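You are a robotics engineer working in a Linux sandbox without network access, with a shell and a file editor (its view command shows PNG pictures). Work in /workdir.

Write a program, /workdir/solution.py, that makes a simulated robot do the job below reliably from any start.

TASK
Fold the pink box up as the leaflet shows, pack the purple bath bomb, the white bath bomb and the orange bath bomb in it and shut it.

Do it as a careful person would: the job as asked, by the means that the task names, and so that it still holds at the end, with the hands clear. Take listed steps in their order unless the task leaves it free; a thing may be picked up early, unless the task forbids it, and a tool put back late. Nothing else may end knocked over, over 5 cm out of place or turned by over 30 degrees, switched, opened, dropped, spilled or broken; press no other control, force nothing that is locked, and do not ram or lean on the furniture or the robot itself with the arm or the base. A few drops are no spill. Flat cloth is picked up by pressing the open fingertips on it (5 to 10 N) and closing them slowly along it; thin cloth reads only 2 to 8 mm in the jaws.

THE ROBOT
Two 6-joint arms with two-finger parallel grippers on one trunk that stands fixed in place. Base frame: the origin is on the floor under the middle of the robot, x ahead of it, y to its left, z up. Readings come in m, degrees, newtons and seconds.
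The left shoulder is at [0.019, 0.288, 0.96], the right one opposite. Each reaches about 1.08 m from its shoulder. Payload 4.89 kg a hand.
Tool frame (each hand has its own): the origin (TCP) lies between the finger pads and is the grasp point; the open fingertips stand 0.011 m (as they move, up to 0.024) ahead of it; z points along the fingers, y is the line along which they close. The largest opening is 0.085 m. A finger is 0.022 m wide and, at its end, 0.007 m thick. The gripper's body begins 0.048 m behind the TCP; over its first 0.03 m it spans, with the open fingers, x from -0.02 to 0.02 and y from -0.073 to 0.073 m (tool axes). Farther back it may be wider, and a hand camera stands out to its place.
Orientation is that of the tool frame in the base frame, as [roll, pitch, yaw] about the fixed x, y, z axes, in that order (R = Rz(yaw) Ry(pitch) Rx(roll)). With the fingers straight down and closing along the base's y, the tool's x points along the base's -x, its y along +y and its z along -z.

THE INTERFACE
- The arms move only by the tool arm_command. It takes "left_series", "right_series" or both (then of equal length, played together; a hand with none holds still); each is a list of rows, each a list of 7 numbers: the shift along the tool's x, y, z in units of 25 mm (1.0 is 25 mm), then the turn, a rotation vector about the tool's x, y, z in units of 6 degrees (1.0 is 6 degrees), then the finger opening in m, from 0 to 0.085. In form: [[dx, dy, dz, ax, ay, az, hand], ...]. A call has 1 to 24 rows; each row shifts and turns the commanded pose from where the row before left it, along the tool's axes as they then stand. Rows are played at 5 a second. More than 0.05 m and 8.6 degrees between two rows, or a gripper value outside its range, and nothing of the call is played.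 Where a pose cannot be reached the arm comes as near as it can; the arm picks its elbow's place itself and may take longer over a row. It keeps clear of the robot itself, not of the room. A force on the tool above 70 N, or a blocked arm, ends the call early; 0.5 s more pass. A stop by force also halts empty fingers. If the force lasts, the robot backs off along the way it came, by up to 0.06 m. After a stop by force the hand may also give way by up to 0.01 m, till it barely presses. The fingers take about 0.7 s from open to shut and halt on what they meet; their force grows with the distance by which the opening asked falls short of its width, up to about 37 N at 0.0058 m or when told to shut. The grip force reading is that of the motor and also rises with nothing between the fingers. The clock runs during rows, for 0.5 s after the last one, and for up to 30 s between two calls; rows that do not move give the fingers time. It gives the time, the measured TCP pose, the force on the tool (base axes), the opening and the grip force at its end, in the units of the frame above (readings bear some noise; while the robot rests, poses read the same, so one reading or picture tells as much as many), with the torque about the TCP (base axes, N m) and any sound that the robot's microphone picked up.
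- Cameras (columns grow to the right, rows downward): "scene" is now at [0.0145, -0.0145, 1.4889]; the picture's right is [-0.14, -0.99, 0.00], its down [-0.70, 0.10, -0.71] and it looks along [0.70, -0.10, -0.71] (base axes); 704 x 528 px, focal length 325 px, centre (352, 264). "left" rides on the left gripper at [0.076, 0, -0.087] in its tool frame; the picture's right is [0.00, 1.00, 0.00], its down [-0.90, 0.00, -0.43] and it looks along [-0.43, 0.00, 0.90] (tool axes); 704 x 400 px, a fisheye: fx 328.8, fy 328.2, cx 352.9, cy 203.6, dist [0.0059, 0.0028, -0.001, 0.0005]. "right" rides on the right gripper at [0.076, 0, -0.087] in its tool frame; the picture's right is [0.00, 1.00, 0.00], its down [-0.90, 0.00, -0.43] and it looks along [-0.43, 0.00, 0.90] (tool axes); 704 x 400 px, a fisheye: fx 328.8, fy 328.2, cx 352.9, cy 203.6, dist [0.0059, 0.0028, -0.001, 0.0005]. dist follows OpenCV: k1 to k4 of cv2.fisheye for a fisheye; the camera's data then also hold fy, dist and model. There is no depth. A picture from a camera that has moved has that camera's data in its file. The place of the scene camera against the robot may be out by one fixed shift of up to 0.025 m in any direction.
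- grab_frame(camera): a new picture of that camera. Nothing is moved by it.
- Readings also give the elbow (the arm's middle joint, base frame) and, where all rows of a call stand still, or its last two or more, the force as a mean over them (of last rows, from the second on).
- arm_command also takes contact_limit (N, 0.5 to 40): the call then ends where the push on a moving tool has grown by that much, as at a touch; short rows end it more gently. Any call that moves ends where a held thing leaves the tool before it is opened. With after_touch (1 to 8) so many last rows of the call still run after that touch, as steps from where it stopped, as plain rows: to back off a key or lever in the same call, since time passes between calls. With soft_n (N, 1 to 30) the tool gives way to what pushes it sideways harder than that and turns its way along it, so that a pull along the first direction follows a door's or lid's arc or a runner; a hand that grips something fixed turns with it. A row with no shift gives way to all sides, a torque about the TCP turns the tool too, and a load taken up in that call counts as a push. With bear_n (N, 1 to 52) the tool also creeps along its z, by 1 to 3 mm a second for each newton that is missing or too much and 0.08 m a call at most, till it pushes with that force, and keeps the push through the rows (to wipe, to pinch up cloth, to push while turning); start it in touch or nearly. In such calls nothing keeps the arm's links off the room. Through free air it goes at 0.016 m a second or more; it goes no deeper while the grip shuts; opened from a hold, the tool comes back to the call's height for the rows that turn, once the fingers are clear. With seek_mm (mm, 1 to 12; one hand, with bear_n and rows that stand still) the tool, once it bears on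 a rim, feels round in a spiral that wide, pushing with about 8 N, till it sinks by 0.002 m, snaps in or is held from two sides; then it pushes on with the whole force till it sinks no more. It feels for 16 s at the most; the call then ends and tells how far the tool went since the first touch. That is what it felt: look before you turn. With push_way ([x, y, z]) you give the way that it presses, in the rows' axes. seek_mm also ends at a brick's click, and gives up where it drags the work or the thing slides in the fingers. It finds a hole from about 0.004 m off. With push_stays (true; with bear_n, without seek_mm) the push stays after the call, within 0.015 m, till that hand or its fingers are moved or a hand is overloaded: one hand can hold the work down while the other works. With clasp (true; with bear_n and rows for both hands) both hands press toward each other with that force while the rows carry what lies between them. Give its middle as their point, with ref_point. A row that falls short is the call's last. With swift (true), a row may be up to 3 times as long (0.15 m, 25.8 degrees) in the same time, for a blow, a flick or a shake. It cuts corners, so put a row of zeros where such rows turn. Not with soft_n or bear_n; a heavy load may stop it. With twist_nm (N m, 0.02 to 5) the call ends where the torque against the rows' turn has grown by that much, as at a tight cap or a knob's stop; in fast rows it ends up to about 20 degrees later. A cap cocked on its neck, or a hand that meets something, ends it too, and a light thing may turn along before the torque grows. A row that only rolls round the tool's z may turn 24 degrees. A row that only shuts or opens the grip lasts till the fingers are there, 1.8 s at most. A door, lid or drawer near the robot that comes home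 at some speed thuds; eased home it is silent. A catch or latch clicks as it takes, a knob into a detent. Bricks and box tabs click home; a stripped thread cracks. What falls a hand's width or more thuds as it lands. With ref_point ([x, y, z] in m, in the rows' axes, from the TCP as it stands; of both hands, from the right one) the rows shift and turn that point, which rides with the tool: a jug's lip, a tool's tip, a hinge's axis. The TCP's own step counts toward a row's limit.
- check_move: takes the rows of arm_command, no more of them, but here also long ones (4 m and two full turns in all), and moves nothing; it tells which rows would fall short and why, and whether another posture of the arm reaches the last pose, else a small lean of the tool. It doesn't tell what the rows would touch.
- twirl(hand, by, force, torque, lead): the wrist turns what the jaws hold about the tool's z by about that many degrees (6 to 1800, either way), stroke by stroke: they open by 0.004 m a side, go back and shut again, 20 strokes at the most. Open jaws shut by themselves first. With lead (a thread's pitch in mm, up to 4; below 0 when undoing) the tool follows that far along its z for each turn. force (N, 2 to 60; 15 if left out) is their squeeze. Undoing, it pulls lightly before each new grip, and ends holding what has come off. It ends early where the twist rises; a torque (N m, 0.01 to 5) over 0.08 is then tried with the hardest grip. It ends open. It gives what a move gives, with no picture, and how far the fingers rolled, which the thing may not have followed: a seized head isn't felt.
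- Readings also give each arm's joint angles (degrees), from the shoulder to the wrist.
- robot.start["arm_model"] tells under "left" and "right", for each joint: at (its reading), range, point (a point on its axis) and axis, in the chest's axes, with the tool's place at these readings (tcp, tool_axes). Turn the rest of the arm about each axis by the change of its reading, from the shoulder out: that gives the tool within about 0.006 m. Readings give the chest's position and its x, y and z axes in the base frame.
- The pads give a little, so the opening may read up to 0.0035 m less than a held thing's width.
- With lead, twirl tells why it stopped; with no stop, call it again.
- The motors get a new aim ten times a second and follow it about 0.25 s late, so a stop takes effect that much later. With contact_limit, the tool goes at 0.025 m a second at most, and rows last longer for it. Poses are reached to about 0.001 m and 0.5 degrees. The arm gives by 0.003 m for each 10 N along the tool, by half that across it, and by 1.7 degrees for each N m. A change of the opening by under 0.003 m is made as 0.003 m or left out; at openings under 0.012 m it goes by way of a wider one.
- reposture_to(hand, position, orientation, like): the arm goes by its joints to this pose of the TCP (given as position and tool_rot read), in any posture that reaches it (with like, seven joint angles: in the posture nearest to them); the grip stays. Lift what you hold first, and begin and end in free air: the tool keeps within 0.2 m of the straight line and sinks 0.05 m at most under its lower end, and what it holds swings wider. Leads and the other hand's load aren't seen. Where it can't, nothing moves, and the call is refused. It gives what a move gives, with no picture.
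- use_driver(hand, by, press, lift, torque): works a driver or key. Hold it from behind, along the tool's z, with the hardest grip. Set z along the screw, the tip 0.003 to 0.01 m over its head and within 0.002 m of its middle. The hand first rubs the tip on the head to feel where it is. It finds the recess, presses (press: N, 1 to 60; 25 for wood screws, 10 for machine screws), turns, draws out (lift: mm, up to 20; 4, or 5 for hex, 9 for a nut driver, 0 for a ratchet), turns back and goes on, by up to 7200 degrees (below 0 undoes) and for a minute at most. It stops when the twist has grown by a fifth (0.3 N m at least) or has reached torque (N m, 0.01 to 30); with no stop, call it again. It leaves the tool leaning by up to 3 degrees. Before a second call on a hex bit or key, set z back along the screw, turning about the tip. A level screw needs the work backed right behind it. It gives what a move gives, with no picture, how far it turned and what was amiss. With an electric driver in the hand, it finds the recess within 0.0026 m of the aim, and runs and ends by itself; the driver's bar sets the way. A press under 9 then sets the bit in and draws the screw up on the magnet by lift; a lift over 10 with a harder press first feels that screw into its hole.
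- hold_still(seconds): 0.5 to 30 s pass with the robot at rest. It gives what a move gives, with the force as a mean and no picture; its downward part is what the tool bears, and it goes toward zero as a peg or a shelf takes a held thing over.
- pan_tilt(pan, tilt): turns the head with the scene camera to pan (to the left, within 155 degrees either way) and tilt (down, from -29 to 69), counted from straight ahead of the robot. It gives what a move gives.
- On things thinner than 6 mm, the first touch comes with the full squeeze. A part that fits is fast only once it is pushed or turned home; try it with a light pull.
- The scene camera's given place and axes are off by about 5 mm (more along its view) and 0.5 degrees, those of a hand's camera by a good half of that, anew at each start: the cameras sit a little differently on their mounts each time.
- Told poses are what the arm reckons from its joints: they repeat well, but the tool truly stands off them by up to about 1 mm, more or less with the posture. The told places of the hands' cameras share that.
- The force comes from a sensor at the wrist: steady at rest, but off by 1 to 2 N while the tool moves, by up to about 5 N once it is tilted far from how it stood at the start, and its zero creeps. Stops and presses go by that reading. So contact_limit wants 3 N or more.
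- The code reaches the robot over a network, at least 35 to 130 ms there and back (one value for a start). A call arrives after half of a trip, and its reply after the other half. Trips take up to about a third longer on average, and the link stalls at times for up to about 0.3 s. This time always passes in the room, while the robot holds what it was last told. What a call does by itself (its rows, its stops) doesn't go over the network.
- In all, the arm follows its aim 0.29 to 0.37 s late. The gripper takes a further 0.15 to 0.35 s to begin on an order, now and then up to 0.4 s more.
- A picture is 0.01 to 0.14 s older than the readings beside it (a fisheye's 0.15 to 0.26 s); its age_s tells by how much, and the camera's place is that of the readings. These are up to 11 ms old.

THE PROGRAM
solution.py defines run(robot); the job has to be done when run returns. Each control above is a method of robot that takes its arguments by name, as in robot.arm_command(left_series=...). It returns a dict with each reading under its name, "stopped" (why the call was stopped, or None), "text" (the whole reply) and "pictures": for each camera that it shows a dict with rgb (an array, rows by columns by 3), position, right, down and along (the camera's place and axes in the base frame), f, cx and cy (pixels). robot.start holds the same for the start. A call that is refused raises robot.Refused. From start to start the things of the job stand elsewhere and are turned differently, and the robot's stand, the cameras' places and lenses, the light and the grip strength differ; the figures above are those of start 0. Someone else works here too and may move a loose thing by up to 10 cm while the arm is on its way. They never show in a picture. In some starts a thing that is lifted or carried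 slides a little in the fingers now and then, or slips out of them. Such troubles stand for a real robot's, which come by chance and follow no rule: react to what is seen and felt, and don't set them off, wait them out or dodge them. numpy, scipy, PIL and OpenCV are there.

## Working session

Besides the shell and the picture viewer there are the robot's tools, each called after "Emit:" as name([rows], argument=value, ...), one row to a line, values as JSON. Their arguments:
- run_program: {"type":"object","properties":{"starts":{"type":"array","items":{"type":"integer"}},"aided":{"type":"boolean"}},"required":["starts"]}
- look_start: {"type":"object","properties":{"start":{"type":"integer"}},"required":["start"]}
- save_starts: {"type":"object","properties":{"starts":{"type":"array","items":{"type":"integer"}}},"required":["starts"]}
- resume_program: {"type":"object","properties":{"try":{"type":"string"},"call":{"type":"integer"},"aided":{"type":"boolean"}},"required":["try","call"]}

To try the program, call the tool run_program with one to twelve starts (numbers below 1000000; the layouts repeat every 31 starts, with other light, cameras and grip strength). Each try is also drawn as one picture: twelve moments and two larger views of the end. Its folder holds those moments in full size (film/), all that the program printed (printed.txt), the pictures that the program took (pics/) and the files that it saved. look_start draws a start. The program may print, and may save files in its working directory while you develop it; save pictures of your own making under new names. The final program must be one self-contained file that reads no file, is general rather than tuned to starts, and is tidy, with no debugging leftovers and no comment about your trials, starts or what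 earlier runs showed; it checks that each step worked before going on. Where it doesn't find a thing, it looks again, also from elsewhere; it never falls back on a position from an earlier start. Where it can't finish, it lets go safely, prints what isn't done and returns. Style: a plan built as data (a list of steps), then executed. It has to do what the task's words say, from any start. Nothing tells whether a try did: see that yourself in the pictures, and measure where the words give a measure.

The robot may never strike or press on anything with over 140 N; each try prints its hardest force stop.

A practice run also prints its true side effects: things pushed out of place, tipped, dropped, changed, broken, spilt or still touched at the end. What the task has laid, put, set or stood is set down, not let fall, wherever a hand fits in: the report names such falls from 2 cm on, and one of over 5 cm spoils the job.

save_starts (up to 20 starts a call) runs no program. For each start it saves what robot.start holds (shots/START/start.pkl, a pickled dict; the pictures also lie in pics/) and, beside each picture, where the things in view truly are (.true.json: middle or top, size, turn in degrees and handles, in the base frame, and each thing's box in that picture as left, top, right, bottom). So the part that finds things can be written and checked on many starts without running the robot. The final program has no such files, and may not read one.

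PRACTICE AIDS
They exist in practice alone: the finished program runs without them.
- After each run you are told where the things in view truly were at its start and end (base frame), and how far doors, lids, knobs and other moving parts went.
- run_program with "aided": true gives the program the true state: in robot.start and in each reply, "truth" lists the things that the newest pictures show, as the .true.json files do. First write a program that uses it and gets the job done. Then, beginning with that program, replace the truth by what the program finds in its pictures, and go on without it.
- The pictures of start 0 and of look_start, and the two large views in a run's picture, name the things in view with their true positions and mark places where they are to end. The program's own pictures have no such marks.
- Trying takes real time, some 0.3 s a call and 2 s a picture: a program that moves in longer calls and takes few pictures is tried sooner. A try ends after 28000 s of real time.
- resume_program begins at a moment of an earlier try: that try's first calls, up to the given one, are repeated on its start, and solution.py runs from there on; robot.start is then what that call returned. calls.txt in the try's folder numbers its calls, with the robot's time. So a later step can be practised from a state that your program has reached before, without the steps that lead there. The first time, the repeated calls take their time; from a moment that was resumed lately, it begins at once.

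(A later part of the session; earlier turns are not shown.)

Emit:
run_program(starts=[31008,31010,31012,31013,31015,31017,31024,31025,31026,31028,31029,31030])

```text
start 31008: the program ran to its end; ended at 768 s after 309 calls; force stops 0; side effects: none; picture: runs/069_start31008/film.png
truly, at the start (base frame, m): pink box middle [0.728, 0.19, 0.741], turned -44.0 degrees; purple bath bomb middle [0.543, 0.004, 0.75], turned -113.0 degrees; pink box inside top [0.73, 0.191, 0.743], turned -44.0 degrees; white bath bomb middle [0.524, -0.122, 0.751], turned 129.0 degrees; orange bath bomb middle [0.658, -0.095, 0.75], turned 0.0 degrees; pink box left side middle [0.651, 0.264, 0.741], turned to -0.0 degrees (shut 90.0, open 0.0); pink box left front ear middle [0.573, 0.183, 0.741], turned to -0.0 degrees (shut 90.0, open 0.0); pink box inner wall middle [0.61, 0.068, 0.741], turned to -0.0 degrees (shut 90.0, open 0.0); pink box front wall middle [0.65, 0.109, 0.741], turned to -0.0 degrees (shut 90.0, open 0.0); pink box wall top middle [0.63, 0.088, 0.741], turned to -0.0 degrees (shut 90.0, open 0.0); pink box left back ear middle [0.729, 0.344, 0.741], turned to 0.0 degrees (shut 90.0, open 0.0); pink box right front ear middle [0.727, 0.034, 0.741], turned to -0.0 degrees (shut 90.0, open 0.0); pink box back wall middle [0.807, 0.27, 0.741], turned to -0.0 degrees (shut 90.0, open 0.0); pink box right side middle [0.805, 0.115, 0.741], turned to -0.0 degrees (shut 90.0, open 0.0); pink box left lid wing middle [0.814, 0.417, 0.741], turned to 0.0 degrees (shut 90.0, open 0.0); pink box right back ear middle [0.883, 0.195, 0.741], turned to 0.0 degrees (shut 90.0, open 0.0)
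truly, at the end (base frame, m): pink box inside top [0.723, 0.005, 0.743], turned -15.0 degrees
truly, parts that move: pink box left side turns from 90 (shut) to 0 (open) degrees: -0 at the start, -0 to 148.9 on the way, 89.6 at the end; pink box left front ear turns from 90 (shut) to 0 (open) degrees: -0 at the start, -37.2 to 158 on the way, 89.6 at the end; pink box inner wall turns from 90 (shut) to 0 (open) degrees: -0 at the start, -0 to 136.1 on the way, 97.8 at the end; pink box front wall turns from 90 (shut) to 0 (open) degrees: -0 at the start, -0.3 to 90.6 on the way, 89.5 at the end; pink box wall top turns from 90 (shut) to 0 (open) degrees: -0 at the start, -0.4 to 82.9 on the way, 81.3 at the end; pink box left back ear turns from 90 (shut) to 0 (open) degrees: 0 at the start, -37.2 to 151.9 on the way, 89.9 at the end; pink box right front ear turns from 90 (shut) to 0 (open) degrees: -0 at the start, -28.6 to 160.7 on the way, 89.6 at the end; pink box back wall turns from 90 (shut) to 0 (open) degrees: -0 at the start, -2.4 to 90.5 on the way, 90.5 at the end
While trying to fold up the far side: the far side slipped off the finger.
While trying to fold up the far wing: the far wing slipped off the finger.
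The box is folded, packed and shut.

start 31010: the program ran to its end; ended at 677 s after 282 calls; force stops 0; side effects: none; picture: runs/069_start31010/film.png
truly, at the start (base frame, m): pink box middle [0.724, 0.169, 0.741], turned 12.0 degrees; purple bath bomb middle [0.798, -0.347, 0.75], turned -81.0 degrees; pink box inside top [0.724, 0.17, 0.743], turned 12.0 degrees; white bath bomb middle [0.812, -0.123, 0.751], turned -112.0 degrees; orange bath bomb middle [1.031, -0.076, 0.75], turned 29.0 degrees; pink box left side middle [0.619, 0.147, 0.741], turned to -0.0 degrees (shut 90.0, open 0.0); pink box left back ear middle [0.597, 0.256, 0.741], turned to 0.0 degrees (shut 90.0, open 0.0); pink box left front ear middle [0.642, 0.037, 0.741], turned to -0.0 degrees (shut 90.0, open 0.0); pink box back wall middle [0.701, 0.278, 0.741], turned to -0.0 degrees (shut 90.0, open 0.0); pink box front wall middle [0.747, 0.059, 0.741], turned to -0.0 degrees (shut 90.0, open 0.0); pink box left lid wing middle [0.584, 0.367, 0.741], turned to 0.0 degrees (shut 90.0, open 0.0); pink box wall top middle [0.753, 0.03, 0.741], turned to -0.0 degrees (shut 90.0, open 0.0); pink box inner wall middle [0.759, 0.002, 0.741], turned to -0.0 degrees (shut 90.0, open 0.0); pink box lid middle [0.68, 0.383, 0.741], turned to 0.0 degrees (shut 90.0, open 0.0); pink box right side middle [0.829, 0.19, 0.741], turned to -0.0 degrees (shut 90.0, open 0.0); pink box right back ear middle [0.806, 0.3, 0.741], turned to 0.0 degrees (shut 90.0, open 0.0)
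truly, at the end (base frame, m): pink box inside top [0.697, 0.151, 0.743], turned 5.0 degrees; pink box left back ear middle [0.637, 0.228, 0.767], turned to 89.8 degrees (shut 90.0, open 0.0); pink box back wall middle [0.69, 0.236, 0.767], turned to 90.3 degrees (shut 90.0, open 0.0); pink box lid middle [0.697, 0.154, 0.789], turned to 92.3 degrees (shut 90.0, open 0.0); pink box left lid wing middle [0.619, 0.145, 0.769], turned to 87.9 degrees (shut 90.0, open 0.0); pink box left side middle [0.616, 0.143, 0.767], turned to 89.5 degrees (shut 90.0, open 0.0)
truly, parts that move: pink box left side turns from 90 (shut) to 0 (open) degrees: -0 at the start, -0 to 150.2 on the way, 89.5 at the end; pink box left back ear turns from 90 (shut) to 0 (open) degrees: 0 at the start, -42.4 to 153.8 on the way, 89.8 at the end; pink box left front ear turns from 90 (shut) to 0 (open) degrees: -0 at the start, -42.5 to 155.5 on the way, 89.6 at the end; pink box back wall turns from 90 (shut) to 0 (open) degrees: -0 at the start, -0.2 to 90.5 on the way, 90.3 at the end; pink box front wall turns from 90 (shut) to 0 (open) degrees: -0 at the start, -0.4 to 90.6 on the way, 89.5 at the end; pink box left lid wing turns from 90 (shut) to 0 (open) degrees: 0 at the start, 0 to 103.8 on the way, 87.9 at the end; pink box wall top turns from 90 (shut) to 0 (open) degrees: -0 at the start, -0.3 to 81.9 on the way, 80.9 at the end; pink box inner wall turns from 90 (shut) to 0 (open) degrees: -0 at the start, -0 to 136.6 on the way, 98.2 at the end
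While trying to fold up the near side: the near side slipped off the finger.
The box is folded, packed and shut.

start 31012: the program ran to its end; ended at 739 s after 300 calls; force stops 0; side effects: none; picture: runs/069_start31012/film.png
truly, at the start (base frame, m): pink box middle [0.818, 0.075, 0.741], turned 4.0 degrees; purple bath bomb middle [0.703, -0.199, 0.75], turned 158.0 degrees; pink box inside top [0.817, 0.077, 0.743], turned 4.0 degrees; white bath bomb middle [0.9, -0.244, 0.751], turned -12.0 degrees; orange bath bomb middle [0.946, -0.17, 0.75], turned -176.0 degrees; pink box left lid wing middle [0.707, 0.291, 0.741], turned to 0.0 degrees (shut 90.0, open 0.0); pink box left back ear middle [0.704, 0.18, 0.741], turned to 0.0 degrees (shut 90.0, open 0.0); pink box left side middle [0.711, 0.068, 0.741], turned to -0.0 degrees (shut 90.0, open 0.0); pink box lid middle [0.804, 0.294, 0.741], turned to 0.0 degrees (shut 90.0, open 0.0); pink box back wall middle [0.81, 0.187, 0.741], turned to -0.0 degrees (shut 90.0, open 0.0); pink box lid flap middle [0.797, 0.396, 0.741], turned to 0.0 degrees (shut 90.0, open 0.0); pink box left front ear middle [0.718, -0.044, 0.741], turned to -0.0 degrees (shut 90.0, open 0.0)
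truly, at the end (base frame, m): pink box inside top [0.749, 0.074, 0.743], turned 2.0 degrees; pink box left back ear middle [0.694, 0.154, 0.767], turned to 90.0 degrees (shut 90.0, open 0.0); pink box back wall middle [0.747, 0.159, 0.767], turned to 90.3 degrees (shut 90.0, open 0.0)
truly, parts that move: pink box left lid wing turns from 90 (shut) to 0 (open) degrees: 0 at the start, 0 to 105.2 on the way, 87.9 at the end; pink box left back ear turns from 90 (shut) to 0 (open) degrees: 0 at the start, -37.1 to 154 on the way, 90 at the end; pink box left side turns from 90 (shut) to 0 (open) degrees: -0 at the start, -0 to 148.9 on the way, 89.5 at the end; pink box lid turns from 90 (shut) to 0 (open) degrees: 0 at the start, -0.4 to 92.3 on the way, 92.3 at the end; pink box back wall turns from 90 (shut) to 0 (open) degrees: -0 at the start, -2.7 to 90.3 on the way, 90.3 at the end; pink box lid flap turns from 90 (shut) to 0 (open) degrees: 0 at the start, 0 to 167.4 on the way, 99.8 at the end; pink box left front ear turns from 90 (shut) to 0 (open) degrees: -0 at the start, -37.1 to 156.8 on the way, 89.6 at the end; pink box right back ear turns from 90 (shut) to 0 (open) degrees: 0 at the start, -27.6 to 152.6 on the way, 88.2 at the end
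While trying to find the blank and the bath bombs: the pictures of the blank do not agree.
The box is folded, packed and shut.

start 31013: the program ran to its end; ended at 620 s after 252 calls; force stops 0; side effects: none; picture: runs/069_start31013/film.png
truly, at the start (base frame, m): pink box middle [0.751, 0.161, 0.741], turned -12.0 degrees; purple bath bomb middle [0.733, -0.116, 0.75], turned 61.0 degrees; pink box inside top [0.752, 0.162, 0.743], turned -12.0 degrees; white bath bomb middle [0.822, -0.1, 0.751], turned -15.0 degrees; orange bath bomb middle [0.917, -0.19, 0.75], turned 178.0 degrees; pink box left side middle [0.647, 0.184, 0.741], turned to -0.0 degrees (shut 90.0, open 0.0); pink box left back ear middle [0.671, 0.293, 0.741], turned to 0.0 degrees (shut 90.0, open 0.0); pink box left front ear middle [0.622, 0.074, 0.741], turned to -0.0 degrees (shut 90.0, open 0.0); pink box inner wall middle [0.715, -0.005, 0.741], turned to -0.0 degrees (shut 90.0, open 0.0); pink box left lid wing middle [0.705, 0.399, 0.741], turned to 0.0 degrees (shut 90.0, open 0.0); pink box back wall middle [0.776, 0.27, 0.741], turned to -0.0 degrees (shut 90.0, open 0.0); pink box front wall middle [0.727, 0.051, 0.741], turned to -0.0 degrees (shut 90.0, open 0.0); pink box wall top middle [0.721, 0.023, 0.741], turned to -0.0 degrees (shut 90.0, open 0.0); pink box lid middle [0.799, 0.375, 0.741], turned to 0.0 degrees (shut 90.0, open 0.0)
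truly, at the end (base frame, m): pink box inside top [0.735, 0.088, 0.743], turned -1.0 degrees; pink box left back ear middle [0.683, 0.171, 0.767], turned to 89.7 degrees (shut 90.0, open 0.0); pink box back wall middle [0.736, 0.173, 0.767], turned to 90.2 degrees (shut 90.0, open 0.0); pink box left lid wing middle [0.657, 0.09, 0.769], turned to 87.9 degrees (shut 90.0, open 0.0); pink box left side middle [0.653, 0.088, 0.767], turned to 89.5 degrees (shut 90.0, open 0.0); pink box lid middle [0.735, 0.091, 0.789], turned to 92.4 degrees (shut 90.0, open 0.0)
truly, parts that move: pink box left side turns from 90 (shut) to 0 (open) degrees: -0 at the start, -0 to 147.1 on the way, 89.5 at the end; pink box left back ear turns from 90 (shut) to 0 (open) degrees: 0 at the start, -29.2 to 150.2 on the way, 89.7 at the end; pink box left front ear turns from 90 (shut) to 0 (open) degrees: -0 at the start, -29.3 to 156.9 on the way, 89.6 at the end; pink box inner wall turns from 90 (shut) to 0 (open) degrees: -0 at the start, -0 to 136.1 on the way, 98.3 at the end; pink box left lid wing turns from 90 (shut) to 0 (open) degrees: 0 at the start, 0 to 100.9 on the way, 87.9 at the end; pink box back wall turns from 90 (shut) to 0 (open) degrees: -0 at the start, -0.2 to 90.5 on the way, 90.2 at the end; pink box front wall turns from 90 (shut) to 0 (open) degrees: -0 at the start, -0.4 to 90.6 on the way, 89.5 at the end; pink box wall top turns from 90 (shut) to 0 (open) degrees: -0 at the start, -0.4 to 81.9 on the way, 80.8 at the end
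The box is folded, packed and shut.

start 31015: the program ran to its end; ended at 652 s after 264 calls; force stops 0; side effects: none; picture: runs/069_start31015/film.png
truly, at the start (base frame, m): pink box middle [0.744, 0.109, 0.741], turned 15.0 degrees; purple bath bomb middle [0.743, -0.152, 0.75], turned 74.0 degrees; pink box inside top [0.744, 0.111, 0.743], turned 15.0 degrees; white bath bomb middle [0.938, -0.202, 0.751], turned 56.0 degrees; orange bath bomb middle [0.987, -0.1, 0.75], turned 127.0 degrees; pink box back wall middle [0.716, 0.218, 0.741], turned to -0.0 degrees (shut 90.0, open 0.0); pink box left back ear middle [0.612, 0.191, 0.741], turned to 0.0 degrees (shut 90.0, open 0.0); pink box left side middle [0.641, 0.082, 0.741], turned to -0.0 degrees (shut 90.0, open 0.0); pink box lid middle [0.689, 0.322, 0.741], turned to -0.0 degrees (shut 90.0, open 0.0); pink box left lid wing middle [0.594, 0.3, 0.741], turned to 0.0 degrees (shut 90.0, open 0.0); pink box right back ear middle [0.819, 0.245, 0.741], turned to 0.0 degrees (shut 90.0, open 0.0); pink box right side middle [0.848, 0.137, 0.741], turned to -0.0 degrees (shut 90.0, open 0.0); pink box right lid wing middle [0.782, 0.349, 0.741], turned to 0.0 degrees (shut 90.0, open 0.0); pink box front wall middle [0.773, 0.001, 0.741], turned to -0.0 degrees (shut 90.0, open 0.0); pink box left front ear middle [0.669, -0.026, 0.741], turned to -0.0 degrees (shut 90.0, open 0.0); pink box lid flap middle [0.663, 0.421, 0.741], turned to 0.0 degrees (shut 90.0, open 0.0)
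truly, at the end (base frame, m): pink box inside top [0.734, 0.088, 0.743], turned 0.0 degrees; pink box back wall middle [0.734, 0.173, 0.767], turned to 90.4 degrees (shut 90.0, open 0.0); pink box left lid wing middle [0.656, 0.089, 0.769], turned to 87.9 degrees (shut 90.0, open 0.0); pink box left side middle [0.652, 0.087, 0.767], turned to 89.6 degrees (shut 90.0, open 0.0); pink box lid middle [0.734, 0.091, 0.789], turned to 92.1 degrees (shut 90.0, open 0.0)
truly, parts that move: pink box back wall turns from 90 (shut) to 0 (open) degrees: -0 at the start, -0.2 to 90.5 on the way, 90.4 at the end; pink box left back ear turns from 90 (shut) to 0 (open) degrees: 0 at the start, -33.8 to 151.7 on the way, 89.9 at the end; pink box left side turns from 90 (shut) to 0 (open) degrees: -0 at the start, -0 to 148.1 on the way, 89.6 at the end; pink box lid turns from 90 (shut) to 0 (open) degrees: -0 at the start, -0.4 to 92.2 on the way, 92.1 at the end; pink box left lid wing turns from 90 (shut) to 0 (open) degrees: 0 at the start, 0 to 103.8 on the way, 87.9 at the end; pink box right back ear turns from 90 (shut) to 0 (open) degrees: 0 at the start, -27.9 to 149.1 on the way, 89.9 at the end; pink box right side turns from 90 (shut) to 0 (open) degrees: -0 at the start, -0 to 146.6 on the way, 90.1 at the end; pink box right lid wing turns from 90 (shut) to 0 (open) degrees: 0 at the start, 0 to 155.4 on the way, 92.6 at the end
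The box is folded, packed and shut.

start 31017: the program ran to its end; ended at 851 s after 353 calls; force stops 0; side effects: none; picture: runs/069_start31017/film.png
truly, at the start (base frame, m): pink box middle [0.78, 0.194, 0.741], turned -30.0 degrees; purple bath bomb middle [0.668, -0.111, 0.75], turned 120.0 degrees; pink box inside top [0.781, 0.196, 0.743], turned -30.0 degrees; white bath bomb middle [0.815, -0.081, 0.751], turned -9.0 degrees; orange bath bomb middle [0.579, -0.035, 0.75], turned 62.0 degrees; pink box left back ear middle [0.744, 0.345, 0.741], turned to 0.0 degrees (shut 90.0, open 0.0); pink box left side middle [0.688, 0.248, 0.741], turned to 0.0 degrees (shut 90.0, open 0.0); pink box left lid wing middle [0.809, 0.435, 0.741], turned to 0.0 degrees (shut 90.0, open 0.0); pink box back wall middle [0.837, 0.291, 0.741], turned to -0.0 degrees (shut 90.0, open 0.0); pink box lid middle [0.891, 0.384, 0.741], turned to -0.0 degrees (shut 90.0, open 0.0); pink box inner wall middle [0.694, 0.048, 0.741], turned to -0.0 degrees (shut 90.0, open 0.0); pink box left front ear middle [0.631, 0.151, 0.741], turned to -0.0 degrees (shut 90.0, open 0.0); pink box wall top middle [0.709, 0.072, 0.741], turned to -0.0 degrees (shut 90.0, open 0.0); pink box front wall middle [0.723, 0.097, 0.741], turned to -0.0 degrees (shut 90.0, open 0.0); pink box lid flap middle [0.943, 0.472, 0.741], turned to 0.0 degrees (shut 90.0, open 0.0); pink box right front ear middle [0.816, 0.043, 0.741], turned to -0.0 degrees (shut 90.0, open 0.0)
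truly, at the end (base frame, m): pink box middle [0.616, 0.067, 0.741], turned -41.0 degrees; purple bath bomb middle [0.642, 0.101, 0.753], turned 19.0 degrees; pink box inside top [0.617, 0.069, 0.743], turned -41.0 degrees; white bath bomb middle [0.728, -0.076, 0.751], turned -9.0 degrees; orange bath bomb middle [0.541, -0.127, 0.75], turned 57.0 degrees; pink box left lid wing middle [0.695, 0.294, 0.756], turned to 47.1 degrees (shut 90.0, open 0.0); pink box left back ear middle [0.631, 0.166, 0.767], turned to 88.5 degrees (shut 90.0, open 0.0); pink box left side middle [0.554, 0.121, 0.767], turned to 89.5 degrees (shut 90.0, open 0.0); pink box lid flap middle [0.812, 0.29, 0.762], turned to 98.6 degrees (shut 90.0, open 0.0); pink box lid middle [0.761, 0.232, 0.742], turned to -0.0 degrees (shut 90.0, open 0.0); pink box back wall middle [0.69, 0.152, 0.742], turned to 0.0 degrees (shut 90.0, open 0.0); pink box right back ear middle [0.712, 0.096, 0.767], turned to 86.7 degrees (shut 90.0, open 0.0); pink box right lid wing middle [0.82, 0.184, 0.761], turned to 91.3 degrees (shut 90.0, open 0.0); pink box left front ear middle [0.521, 0.04, 0.767], turned to 89.6 degrees (shut 90.0, open 0.0); pink box wall top middle [0.56, 0.005, 0.793], turned to 87.2 degrees (shut 90.0, open 0.0); pink box inner wall middle [0.563, 0.008, 0.768], turned to 92.0 degrees (shut 90.0, open 0.0)
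truly, parts that move: pink box left back ear turns from 90 (shut) to 0 (open) degrees: 0 at the start, -38.6 to 151.9 on the way, 88.5 at the end; pink box left side turns from 90 (shut) to 0 (open) degrees: 0 at the start, 0 to 149.3 on the way, 89.5 at the end; pink box left lid wing turns from 90 (shut) to 0 (open) degrees: 0 at the start, 0 to 96 on the way, 47.1 at the end; pink box back wall turns from 90 (shut) to 0 (open) degrees: -0 at the start, -0.2 to 0.4 on the way, 0 at the end; pink box lid turns from 90 (shut) to 0 (open) degrees: -0 at the start, -0.5 to 0.2 on the way, -0 at the end; pink box inner wall turns from 90 (shut) to 0 (open) degrees: -0 at the start, -0 to 136 on the way, 92 at the end; pink box left front ear turns from 90 (shut) to 0 (open) degrees: -0 at the start, -38.7 to 158.8 on the way, 89.6 at the end; pink box wall top turns from 90 (shut) to 0 (open) degrees: -0 at the start, -0.4 to 88.4 on the way, 87.2 at the end
While trying to roll the front wall over and lock it: the front wall did not lock.
While trying to roll the front wall over and lock it: the front wall did not lock.
While trying to roll the front wall over and lock it: the front wall did not lock.
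While trying to pack the white bath bomb: the white bath bomb does not lie in the box.
While trying to pack the white bath bomb: the white bath bomb does not lie in the box.
While trying to pack the white bath bomb: the fingers missed the white bath bomb.
While trying to pack the white bath bomb: the white bath bomb does not lie in the box.
While trying to pack the white bath bomb: the white bath bomb does not lie in the box.
Giving up. Not done: pack the white bath bomb, pack the orange bath bomb, make sure that all three lie in the box, prise up the lid, shut the lid.

start 31024: the program ran to its end; ended at 759 s after 302 calls; force stops 0; side effects: none; picture: runs/069_start31024/film.png
truly, at the start (base frame, m): pink box middle [0.817, 0.117, 0.741], turned 14.0 degrees; purple bath bomb middle [0.767, -0.193, 0.75], turned 148.0 degrees; pink box inside top [0.817, 0.119, 0.743], turned 14.0 degrees; white bath bomb middle [0.867, -0.189, 0.751], turned 2.0 degrees; orange bath bomb middle [0.962, -0.205, 0.75], turned -37.0 degrees; pink box left back ear middle [0.686, 0.199, 0.741], turned to 0.0 degrees (shut 90.0, open 0.0); pink box left lid wing middle [0.669, 0.309, 0.741], turned to 0.0 degrees (shut 90.0, open 0.0); pink box left side middle [0.713, 0.091, 0.741], turned to -0.0 degrees (shut 90.0, open 0.0); pink box lid middle [0.764, 0.33, 0.741], turned to 0.0 degrees (shut 90.0, open 0.0); pink box back wall middle [0.79, 0.226, 0.741], turned to -0.0 degrees (shut 90.0, open 0.0); pink box lid flap middle [0.739, 0.429, 0.741], turned to 0.0 degrees (shut 90.0, open 0.0); pink box left front ear middle [0.741, -0.018, 0.741], turned to -0.0 degrees (shut 90.0, open 0.0); pink box right lid wing middle [0.857, 0.357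, 0.741], turned to 0.0 degrees (shut 90.0, open 0.0); pink box right back ear middle [0.893, 0.252, 0.741], turned to 0.0 degrees (shut 90.0, open 0.0)
truly, at the end (base frame, m): pink box inside top [0.717, 0.086, 0.743], turned 2.0 degrees; pink box left back ear middle [0.66, 0.166, 0.767], turned to 89.9 degrees (shut 90.0, open 0.0); pink box back wall middle [0.713, 0.171, 0.767], turned to 90.4 degrees (shut 90.0, open 0.0); pink box left lid wing middle [0.639, 0.084, 0.769], turned to 87.9 degrees (shut 90.0, open 0.0); pink box left side middle [0.635, 0.082, 0.767], turned to 89.5 degrees (shut 90.0, open 0.0); pink box lid middle [0.716, 0.089, 0.789], turned to 92.2 degrees (shut 90.0, open 0.0)
truly, parts that move: pink box left back ear turns from 90 (shut) to 0 (open) degrees: 0 at the start, -38.1 to 153 on the way, 89.9 at the end; pink box left lid wing turns from 90 (shut) to 0 (open) degrees: 0 at the start, 0 to 102.1 on the way, 87.9 at the end; pink box left side turns from 90 (shut) to 0 (open) degrees: -0 at the start, -0 to 149.2 on the way, 89.5 at the end; pink box lid turns from 90 (shut) to 0 (open) degrees: 0 at the start, -0.4 to 92.2 on the way, 92.2 at the end; pink box back wall turns from 90 (shut) to 0 (open) degrees: -0 at the start, -0.2 to 90.5 on the way, 90.4 at the end; pink box lid flap turns from 90 (shut) to 0 (open) degrees: 0 at the start, 0 to 166.7 on the way, 99.5 at the end; pink box left front ear turns from 90 (shut) to 0 (open) degrees: -0 at the start, -38.2 to 157.3 on the way, 89.6 at the end; pink box right lid wing turns from 90 (shut) to 0 (open) degrees: 0 at the start, 0 to 155.5 on the way, 92.7 at the end
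While trying to pack the purple bath bomb: the purple bath bomb slipped out.
While trying to pack the purple bath bomb: the fingers missed the purple bath bomb.
The box is folded, packed and shut.

start 31025: the program ran to its end; ended at 684 s after 270 calls; force stops 0; side effects: none; picture: runs/069_start31025/film.png
truly, at the start (base frame, m): pink box middle [0.778, 0.199, 0.741], turned -59.0 degrees; purple bath bomb middle [0.873, -0.043, 0.75], turned -126.0 degrees; pink box inside top [0.779, 0.2, 0.743], turned -59.0 degrees; white bath bomb middle [0.545, -0.11, 0.751], turned -154.0 degrees; orange bath bomb middle [0.817, -0.143, 0.75], turned 80.0 degrees; pink box left front ear middle [0.627, 0.233, 0.741], turned to -0.0 degrees (shut 90.0, open 0.0); pink box left side middle [0.723, 0.291, 0.741], turned to -0.0 degrees (shut 90.0, open 0.0); pink box front wall middle [0.682, 0.141, 0.741], turned to -0.0 degrees (shut 90.0, open 0.0); pink box wall top middle [0.657, 0.127, 0.741], turned to -0.0 degrees (shut 90.0, open 0.0); pink box inner wall middle [0.632, 0.112, 0.741], turned to -0.0 degrees (shut 90.0, open 0.0); pink box left back ear middle [0.819, 0.348, 0.741], turned to 0.0 degrees (shut 90.0, open 0.0); pink box back wall middle [0.874, 0.257, 0.741], turned to -0.0 degrees (shut 90.0, open 0.0); pink box right front ear middle [0.736, 0.049, 0.741], turned to -0.0 degrees (shut 90.0, open 0.0); pink box right side middle [0.833, 0.107, 0.741], turned to -0.0 degrees (shut 90.0, open 0.0); pink box left lid wing middle [0.92, 0.396, 0.741], turned to 0.0 degrees (shut 90.0, open 0.0); pink box right back ear middle [0.929, 0.164, 0.741], turned to 0.0 degrees (shut 90.0, open 0.0)
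truly, at the end (base frame, m): pink box inside top [0.635, 0.043, 0.743], turned -35.0 degrees; pink box left back ear middle [0.639, 0.14, 0.767], turned to 89.9 degrees (shut 90.0, open 0.0); pink box left lid wing middle [0.572, 0.088, 0.769], turned to 87.9 degrees (shut 90.0, open 0.0); pink box left side middle [0.567, 0.088, 0.767], turned to 89.5 degrees (shut 90.0, open 0.0); pink box back wall middle [0.684, 0.112, 0.767], turned to 90.4 degrees (shut 90.0, open 0.0); pink box lid middle [0.637, 0.045, 0.789], turned to 92.1 degrees (shut 90.0, open 0.0); pink box wall top middle [0.586, -0.027, 0.793], turned to 81.3 degrees (shut 90.0, open 0.0); pink box front wall middle [0.584, -0.03, 0.767], turned to 89.5 degrees (shut 90.0, open 0.0); pink box inner wall middle [0.588, -0.024, 0.768], turned to 97.8 degrees (shut 90.0, open 0.0); pink box lid flap middle [0.593, -0.018, 0.765], turned to 99.4 degrees (shut 90.0, open 0.0)
truly, parts that move: pink box left front ear turns from 90 (shut) to 0 (open) degrees: -0 at the start, -39.7 to 155.5 on the way, 89.6 at the end; pink box left side turns from 90 (shut) to 0 (open) degrees: -0 at the start, -0 to 149.5 on the way, 89.5 at the end; pink box front wall turns from 90 (shut) to 0 (open) degrees: -0 at the start, -0.2 to 90.6 on the way, 89.5 at the end; pink box wall top turns from 90 (shut) to 0 (open) degrees: -0 at the start, -0.4 to 82.1 on the way, 81.3 at the end; pink box inner wall turns from 90 (shut) to 0 (open) degrees: -0 at the start, -0 to 135.4 on the way, 97.8 at the end; pink box left back ear turns from 90 (shut) to 0 (open) degrees: 0 at the start, -39.6 to 150.9 on the way, 89.9 at the end; pink box back wall turns from 90 (shut) to 0 (open) degrees: -0 at the start, -0.3 to 90.5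 on the way, 90.4 at the end; pink box right front ear turns from 90 (shut) to 0 (open) degrees: -0 at the start, -27.9 to 158.4 on the way, 89.6 at the end
The box is folded, packed and shut.

start 31026: the program ran to its end; ended at 682 s after 276 calls; force stops 0; side effects: none; picture: runs/069_start31026/film.png
truly, at the start (base frame, m): pink box middle [0.792, 0.108, 0.741], turned -33.0 degrees; purple bath bomb middle [0.758, -0.129, 0.75], turned -92.0 degrees; pink box inside top [0.793, 0.109, 0.743], turned -33.0 degrees; white bath bomb middle [0.751, -0.245, 0.751], turned -128.0 degrees; orange bath bomb middle [1.007, -0.088, 0.75], turned 78.0 degrees; pink box left side middle [0.702, 0.166, 0.741], turned to -0.0 degrees (shut 90.0, open 0.0); pink box left back ear middle [0.763, 0.26, 0.741], turned to 0.0 degrees (shut 90.0, open 0.0); pink box left front ear middle [0.641, 0.072, 0.741], turned to -0.0 degrees (shut 90.0, open 0.0); pink box left lid wing middle [0.832, 0.348, 0.741], turned to 0.0 degrees (shut 90.0, open 0.0); pink box back wall middle [0.853, 0.202, 0.741], turned to -0.0 degrees (shut 90.0, open 0.0); pink box inner wall middle [0.7, -0.034, 0.741], turned to -0.0 degrees (shut 90.0, open 0.0); pink box front wall middle [0.731, 0.014, 0.741], turned to -0.0 degrees (shut 90.0, open 0.0); pink box wall top middle [0.716, -0.011, 0.741], turned to -0.0 degrees (shut 90.0, open 0.0); pink box right front ear middle [0.821, -0.045, 0.741], turned to -0.0 degrees (shut 90.0, open 0.0); pink box lid middle [0.911, 0.292, 0.741], turned to 0.0 degrees (shut 90.0, open 0.0); pink box right side middle [0.882, 0.05, 0.741], turned to -0.0 degrees (shut 90.0, open 0.0)
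truly, at the end (base frame, m): pink box inside top [0.718, 0.111, 0.743], turned 0.0 degrees; pink box left back ear middle [0.665, 0.193, 0.767], turned to 89.8 degrees (shut 90.0, open 0.0); pink box back wall middle [0.719, 0.196, 0.767], turned to 90.3 degrees (shut 90.0, open 0.0); pink box left lid wing middle [0.64, 0.112, 0.769], turned to 87.9 degrees (shut 90.0, open 0.0); pink box left side middle [0.636, 0.11, 0.767], turned to 89.5 degrees (shut 90.0, open 0.0); pink box lid middle [0.718, 0.114, 0.789], turned to 92.2 degrees (shut 90.0, open 0.0); pink box right side middle [0.8, 0.109, 0.767], turned to 90.1 degrees (shut 90.0, open 0.0); pink box wall top middle [0.718, 0.026, 0.793], turned to 81.7 degrees (shut 90.0, open 0.0)
truly, parts that move: pink box left side turns from 90 (shut) to 0 (open) degrees: -0 at the start, -0 to 150.1 on the way, 89.5 at the end; pink box left back ear turns from 90 (shut) to 0 (open) degrees: 0 at the start, -41.9 to 152.3 on the way, 89.8 at the end; pink box left front ear turns from 90 (shut) to 0 (open) degrees: -0 at the start, -42 to 159.1 on the way, 89.6 at the end; pink box left lid wing turns from 90 (shut) to 0 (open) degrees: 0 at the start, -0.1 to 104 on the way, 87.9 at the end; pink box back wall turns from 90 (shut) to 0 (open) degrees: -0 at the start, -2 to 90.5 on the way, 90.3 at the end; pink box inner wall turns from 90 (shut) to 0 (open) degrees: -0 at the start, -0 to 136 on the way, 97.4 at the end; pink box front wall turns from 90 (shut) to 0 (open) degrees: -0 at the start, -0.5 to 90.6 on the way, 89.5 at the end; pink box wall top turns from 90 (shut) to 0 (open) degrees: -0 at the start, -0.4 to 82.5 on the way, 81.7 at the end
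The box is folded, packed and shut.

start 31028: the program ran to its end; ended at 647 s after 264 calls; force stops 0; side effects: none; picture: runs/069_start31028/film.png
truly, at the start (base frame, m): pink box middle [0.824, 0.124, 0.741], turned 10.0 degrees; purple bath bomb middle [0.713, -0.235, 0.75], turned -102.0 degrees; pink box inside top [0.824, 0.126, 0.743], turned 10.0 degrees; white bath bomb middle [0.735, -0.116, 0.751], turned 175.0 degrees; orange bath bomb middle [0.811, -0.169, 0.75], turned 175.0 degrees; pink box left back ear middle [0.699, 0.215, 0.741], turned to 0.0 degrees (shut 90.0, open 0.0); pink box left side middle [0.719, 0.105, 0.741], turned to -0.0 degrees (shut 90.0, open 0.0); pink box left lid wing middle [0.689, 0.325, 0.741], turned to 0.0 degrees (shut 90.0, open 0.0); pink box back wall middle [0.804, 0.234, 0.741], turned to -0.0 degrees (shut 90.0, open 0.0); pink box lid middle [0.785, 0.34, 0.741], turned to 0.0 degrees (shut 90.0, open 0.0); pink box left front ear middle [0.739, -0.006, 0.741], turned to -0.0 degrees (shut 90.0, open 0.0); pink box right back ear middle [0.909, 0.253, 0.741], turned to 0.0 degrees (shut 90.0, open 0.0); pink box lid flap middle [0.766, 0.44, 0.741], turned to 0.0 degrees (shut 90.0, open 0.0); pink box front wall middle [0.844, 0.013, 0.741], turned to -0.0 degrees (shut 90.0, open 0.0); pink box right lid wing middle [0.879, 0.36, 0.741], turned to 0.0 degrees (shut 90.0, open 0.0); pink box right side middle [0.929, 0.143, 0.741], turned to -0.0 degrees (shut 90.0, open 0.0)
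truly, at the end (base frame, m): pink box inside top [0.692, 0.141, 0.743], turned 0.0 degrees; pink box back wall middle [0.691, 0.226, 0.767], turned to 90.4 degrees (shut 90.0, open 0.0); pink box left lid wing middle [0.614, 0.141, 0.769], turned to 88.0 degrees (shut 90.0, open 0.0); pink box lid middle [0.691, 0.144, 0.789], turned to 92.1 degrees (shut 90.0, open 0.0); pink box left side middle [0.61, 0.139, 0.767], turned to 89.8 degrees (shut 90.0, open 0.0); pink box wall top middle [0.692, 0.056, 0.793], turned to 81.6 degrees (shut 90.0, open 0.0); pink box right side middle [0.773, 0.14, 0.767], turned to 89.6 degrees (shut 90.0, open 0.0)
truly, parts that move: pink box left back ear turns from 90 (shut) to 0 (open) degrees: 0 at the start, -42.7 to 151.8 on the way, 90 at the end; pink box left side turns from 90 (shut) to 0 (open) degrees: -0 at the start, -0 to 150.3 on the way, 89.8 at the end; pink box left lid wing turns from 90 (shut) to 0 (open) degrees: 0 at the start, 0 to 104.9 on the way, 88 at the end; pink box back wall turns from 90 (shut) to 0 (open) degrees: -0 at the start, -0.2 to 90.4 on the way, 90.4 at the end; pink box lid turns from 90 (shut) to 0 (open) degrees: 0 at the start, -0.4 to 92.1 on the way, 92.1 at the end; pink box left front ear turns from 90 (shut) to 0 (open) degrees: -0 at the start, -42.7 to 154.4 on the way, 89.6 at the end; pink box right back ear turns from 90 (shut) to 0 (open) degrees: 0 at the start, -26.7 to 152.3 on the way, 90 at the end; pink box lid flap turns from 90 (shut) to 0 (open) degrees: 0 at the start, 0 to 165.9 on the way, 98 at the end
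The box is folded, packed and shut.

start 31029: the program ran to its end; ended at 690 s after 286 calls; force stops 0; side effects: none; picture: runs/069_start31029/film.png
truly, at the start (base frame, m): pink box middle [0.735, 0.131, 0.741], turned 9.0 degrees; purple bath bomb middle [0.912, -0.14, 0.75], turned -11.0 degrees; pink box inside top [0.735, 0.133, 0.743], turned 9.0 degrees; white bath bomb middle [0.836, -0.152, 0.751], turned 87.0 degrees; orange bath bomb middle [0.933, 0.022, 0.75], turned -145.0 degrees; pink box left back ear middle [0.612, 0.225, 0.741], turned to 0.0 degrees (shut 90.0, open 0.0); pink box back wall middle [0.718, 0.242, 0.741], turned to -0.0 degrees (shut 90.0, open 0.0); pink box left lid wing middle [0.605, 0.336, 0.741], turned to 0.0 degrees (shut 90.0, open 0.0); pink box lid middle [0.701, 0.348, 0.741], turned to 0.0 degrees (shut 90.0, open 0.0); pink box left side middle [0.629, 0.115, 0.741], turned to -0.0 degrees (shut 90.0, open 0.0); pink box right back ear middle [0.823, 0.258, 0.741], turned to 0.0 degrees (shut 90.0, open 0.0); pink box right lid wing middle [0.796, 0.366, 0.741], turned to 0.0 degrees (shut 90.0, open 0.0); pink box lid flap middle [0.685, 0.449, 0.741], turned to 0.0 degrees (shut 90.0, open 0.0); pink box left front ear middle [0.647, 0.003, 0.741], turned to -0.0 degrees (shut 90.0, open 0.0); pink box right side middle [0.841, 0.148, 0.741], turned to -0.0 degrees (shut 90.0, open 0.0); pink box inner wall middle [0.761, -0.036, 0.741], turned to -0.0 degrees (shut 90.0, open 0.0)
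truly, at the end (base frame, m): pink box inside top [0.709, 0.12, 0.743], turned 2.0 degrees; pink box left back ear middle [0.654, 0.2, 0.767], turned to 89.9 degrees (shut 90.0, open 0.0); pink box back wall middle [0.707, 0.205, 0.767], turned to 90.4 degrees (shut 90.0, open 0.0); pink box left lid wing middle [0.632, 0.118, 0.769], turned to 87.9 degrees (shut 90.0, open 0.0); pink box left side middle [0.628, 0.116, 0.767], turned to 89.5 degrees (shut 90.0, open 0.0); pink box lid middle [0.709, 0.123, 0.789], turned to 92.1 degrees (shut 90.0, open 0.0)
truly, parts that move: pink box left back ear turns from 90 (shut) to 0 (open) degrees: 0 at the start, -29.8 to 151.6 on the way, 89.9 at the end; pink box back wall turns from 90 (shut) to 0 (open) degrees: -0 at the start, -0.5 to 90.5 on the way, 90.4 at the end; pink box left lid wing turns from 90 (shut) to 0 (open) degrees: 0 at the start, 0 to 102 on the way, 87.9 at the end; pink box lid turns from 90 (shut) to 0 (open) degrees: 0 at the start, -0.4 to 92.1 on the way, 92.1 at the end; pink box left side turns from 90 (shut) to 0 (open) degrees: -0 at the start, -0 to 147.3 on the way, 89.5 at the end; pink box right back ear turns from 90 (shut) to 0 (open) degrees: 0 at the start, -27.9 to 149.4 on the way, 89.9 at the end; pink box right lid wing turns from 90 (shut) to 0 (open) degrees: 0 at the start, 0 to 155 on the way, 89.3 at the end; pink box lid flap turns from 90 (shut) to 0 (open) degrees: 0 at the start, 0 to 165.6 on the way, 98.9 at the end
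The box is folded, packed and shut.

start 31030: the program ran to its end; ended at 775 s after 304 calls; force stops 0; side effects: none; picture: runs/069_start31030/film.png
truly, at the start (base frame, m): pink box middle [0.859, 0.238, 0.741], turned -4.0 degrees; purple bath bomb middle [0.833, -0.02, 0.75], turned -159.0 degrees; pink box inside top [0.859, 0.24, 0.743], turned -4.0 degrees; white bath bomb middle [0.739, -0.046, 0.751], turned -175.0 degrees; orange bath bomb middle [1.032, -0.178, 0.75], turned -84.0 degrees; pink box left back ear middle [0.76, 0.357, 0.741], turned to 0.0 degrees (shut 90.0, open 0.0); pink box left side middle [0.752, 0.246, 0.741], turned to -0.0 degrees (shut 90.0, open 0.0); pink box left lid wing middle [0.778, 0.467, 0.741], turned to 0.0 degrees (shut 90.0, open 0.0); pink box left front ear middle [0.744, 0.133, 0.741], turned to -0.0 degrees (shut 90.0, open 0.0); pink box back wall middle [0.867, 0.35, 0.741], turned to -0.0 degrees (shut 90.0, open 0.0); pink box lid middle [0.875, 0.457, 0.741], turned to 0.0 degrees (shut 90.0, open 0.0); pink box front wall middle [0.851, 0.126, 0.741], turned to -0.0 degrees (shut 90.0, open 0.0); pink box wall top middle [0.849, 0.097, 0.741], turned to -0.0 degrees (shut 90.0, open 0.0)
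truly, at the end (base frame, m): pink box inside top [0.735, 0.087, 0.743], turned 0.0 degrees; pink box left back ear middle [0.683, 0.169, 0.767], turned to 89.9 degrees (shut 90.0, open 0.0); pink box back wall middle [0.736, 0.172, 0.767], turned to 90.4 degrees (shut 90.0, open 0.0); pink box left lid wing middle [0.658, 0.088, 0.769], turned to 87.9 degrees (shut 90.0, open 0.0); pink box left side middle [0.654, 0.086, 0.767], turned to 89.5 degrees (shut 90.0, open 0.0); pink box lid middle [0.736, 0.09, 0.789], turned to 92.1 degrees (shut 90.0, open 0.0)
truly, parts that move: pink box left back ear turns from 90 (shut) to 0 (open) degrees: 0 at the start, -42.1 to 151.8 on the way, 89.9 at the end; pink box left side turns from 90 (shut) to 0 (open) degrees: -0 at the start, -0 to 150.1 on the way, 89.5 at the end; pink box left lid wing turns from 90 (shut) to 0 (open) degrees: 0 at the start, 0 to 100.9 on the way, 87.9 at the end; pink box left front ear turns from 90 (shut) to 0 (open) degrees: -0 at the start, -42.2 to 156.1 on the way, 89.6 at the end; pink box back wall turns from 90 (shut) to 0 (open) degrees: -0 at the start, -0.2 to 90.5 on the way, 90.4 at the end; pink box lid turns from 90 (shut) to 0 (open) degrees: 0 at the start, -0.4 to 92.1 on the way, 92.1 at the end; pink box front wall turns from 90 (shut) to 0 (open) degrees: -0 at the start, -0.4 to 90.6 on the way, 89.5 at the end; pink box wall top turns from 90 (shut) to 0 (open) degrees: -0 at the start, -0.4 to 82.6 on the way, 81.6 at the end
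The box is folded, packed and shut.
```

```bash
cd /workdir && md5sum solution.py && cp -r src dev/src_069 && cp solution.py dev/solution_069.py && ls runs/069_start31017/pics/*.png | xargs -n1 basename | tr '\n' ' '; echo; grep -v "arm_command$" runs/069_start31017/calls.txt | tr '\n' ';' | cut -c1-2600
```

```text
cb7b9e50cbfb3fbae7ac38305929a855  solution.py
000_left.png 000_right.png 000_scene.png 002_scene.png 004_left.png 007_left.png 011_left.png 019_right.png 021_right.png 024_right.png 026_scene.png 027_scene.png 038_left.png 051_left.png 061_left.png 078_left.png 094_left.png 105_left.png 115_left.png 124_left.png 134_left.png 143_left.png 154_right.png 162_right.png 184_right.png 202_right.png 219_right.png 238_right.png 242_right.png 259_left.png 267_left.png 279_left.png 293_left.png 306_left.png 310_right.png 315_right.png 321_right.png 324_right.png 330_right.png 338_right.png 340_right.png 347_right.png 355_right.png 357_right.png 364_scene.png 366_left.png 369_right.png 375_right.png 383_right.png 386_right.png 392_right.png 400_right.png 
2 2.1 s grab_frame;4 5.3 s grab_frame;6 9.0 s grab_frame;9 15.4 s grab_frame;15 28.6 s grab_frame;17 32.1 s grab_frame;19 37.4 s grab_frame;21 41.4 s grab_frame;22 45.9 s grab_frame;31 64.8 s grab_frame;41 84.6 s grab_frame;48 100.2 s grab_frame;58 130.7 s hold_still;61 137.2 s grab_frame;71 167.8 s hold_still;74 174.2 s grab_frame;82 200.7 s grab_frame;90 232.3 s grab_frame;98 247.2 s grab_frame;106 274.1 s grab_frame;114 300.5 s grab_frame;123 321.1 s grab_frame;131 333.9 s grab_frame;150 383.0 s grab_frame;166 423.4 s grab_frame;182 464.4 s grab_frame;199 506.1 s grab_frame;203 516.6 s grab_frame;219 551.7 s grab_frame;226 567.4 s grab_frame;237 590.8 s grab_frame;247 621.2 s hold_still;250 627.6 s grab_frame;259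 655.6 s hold_still;262 660.4 s grab_frame;266 670.2 s grab_frame;271 680.5 s grab_frame;277 691.0 s grab_frame;279 694.6 s grab_frame;285 707.9 s grab_frame;293 725.6 s grab_frame;295 729.3 s grab_frame;301 742.8 s grab_frame;309 760.7 s grab_frame;311 764.3 s grab_frame;317 777.5 s grab_frame;319 781.5 s grab_frame;322 787.5 s grab_frame;328 797.7 s grab_frame;336 815.3 s grab_frame;338 818.9 s grab_frame;344 830.4 s grab_frame;352 847.4 s grab_frame;
```

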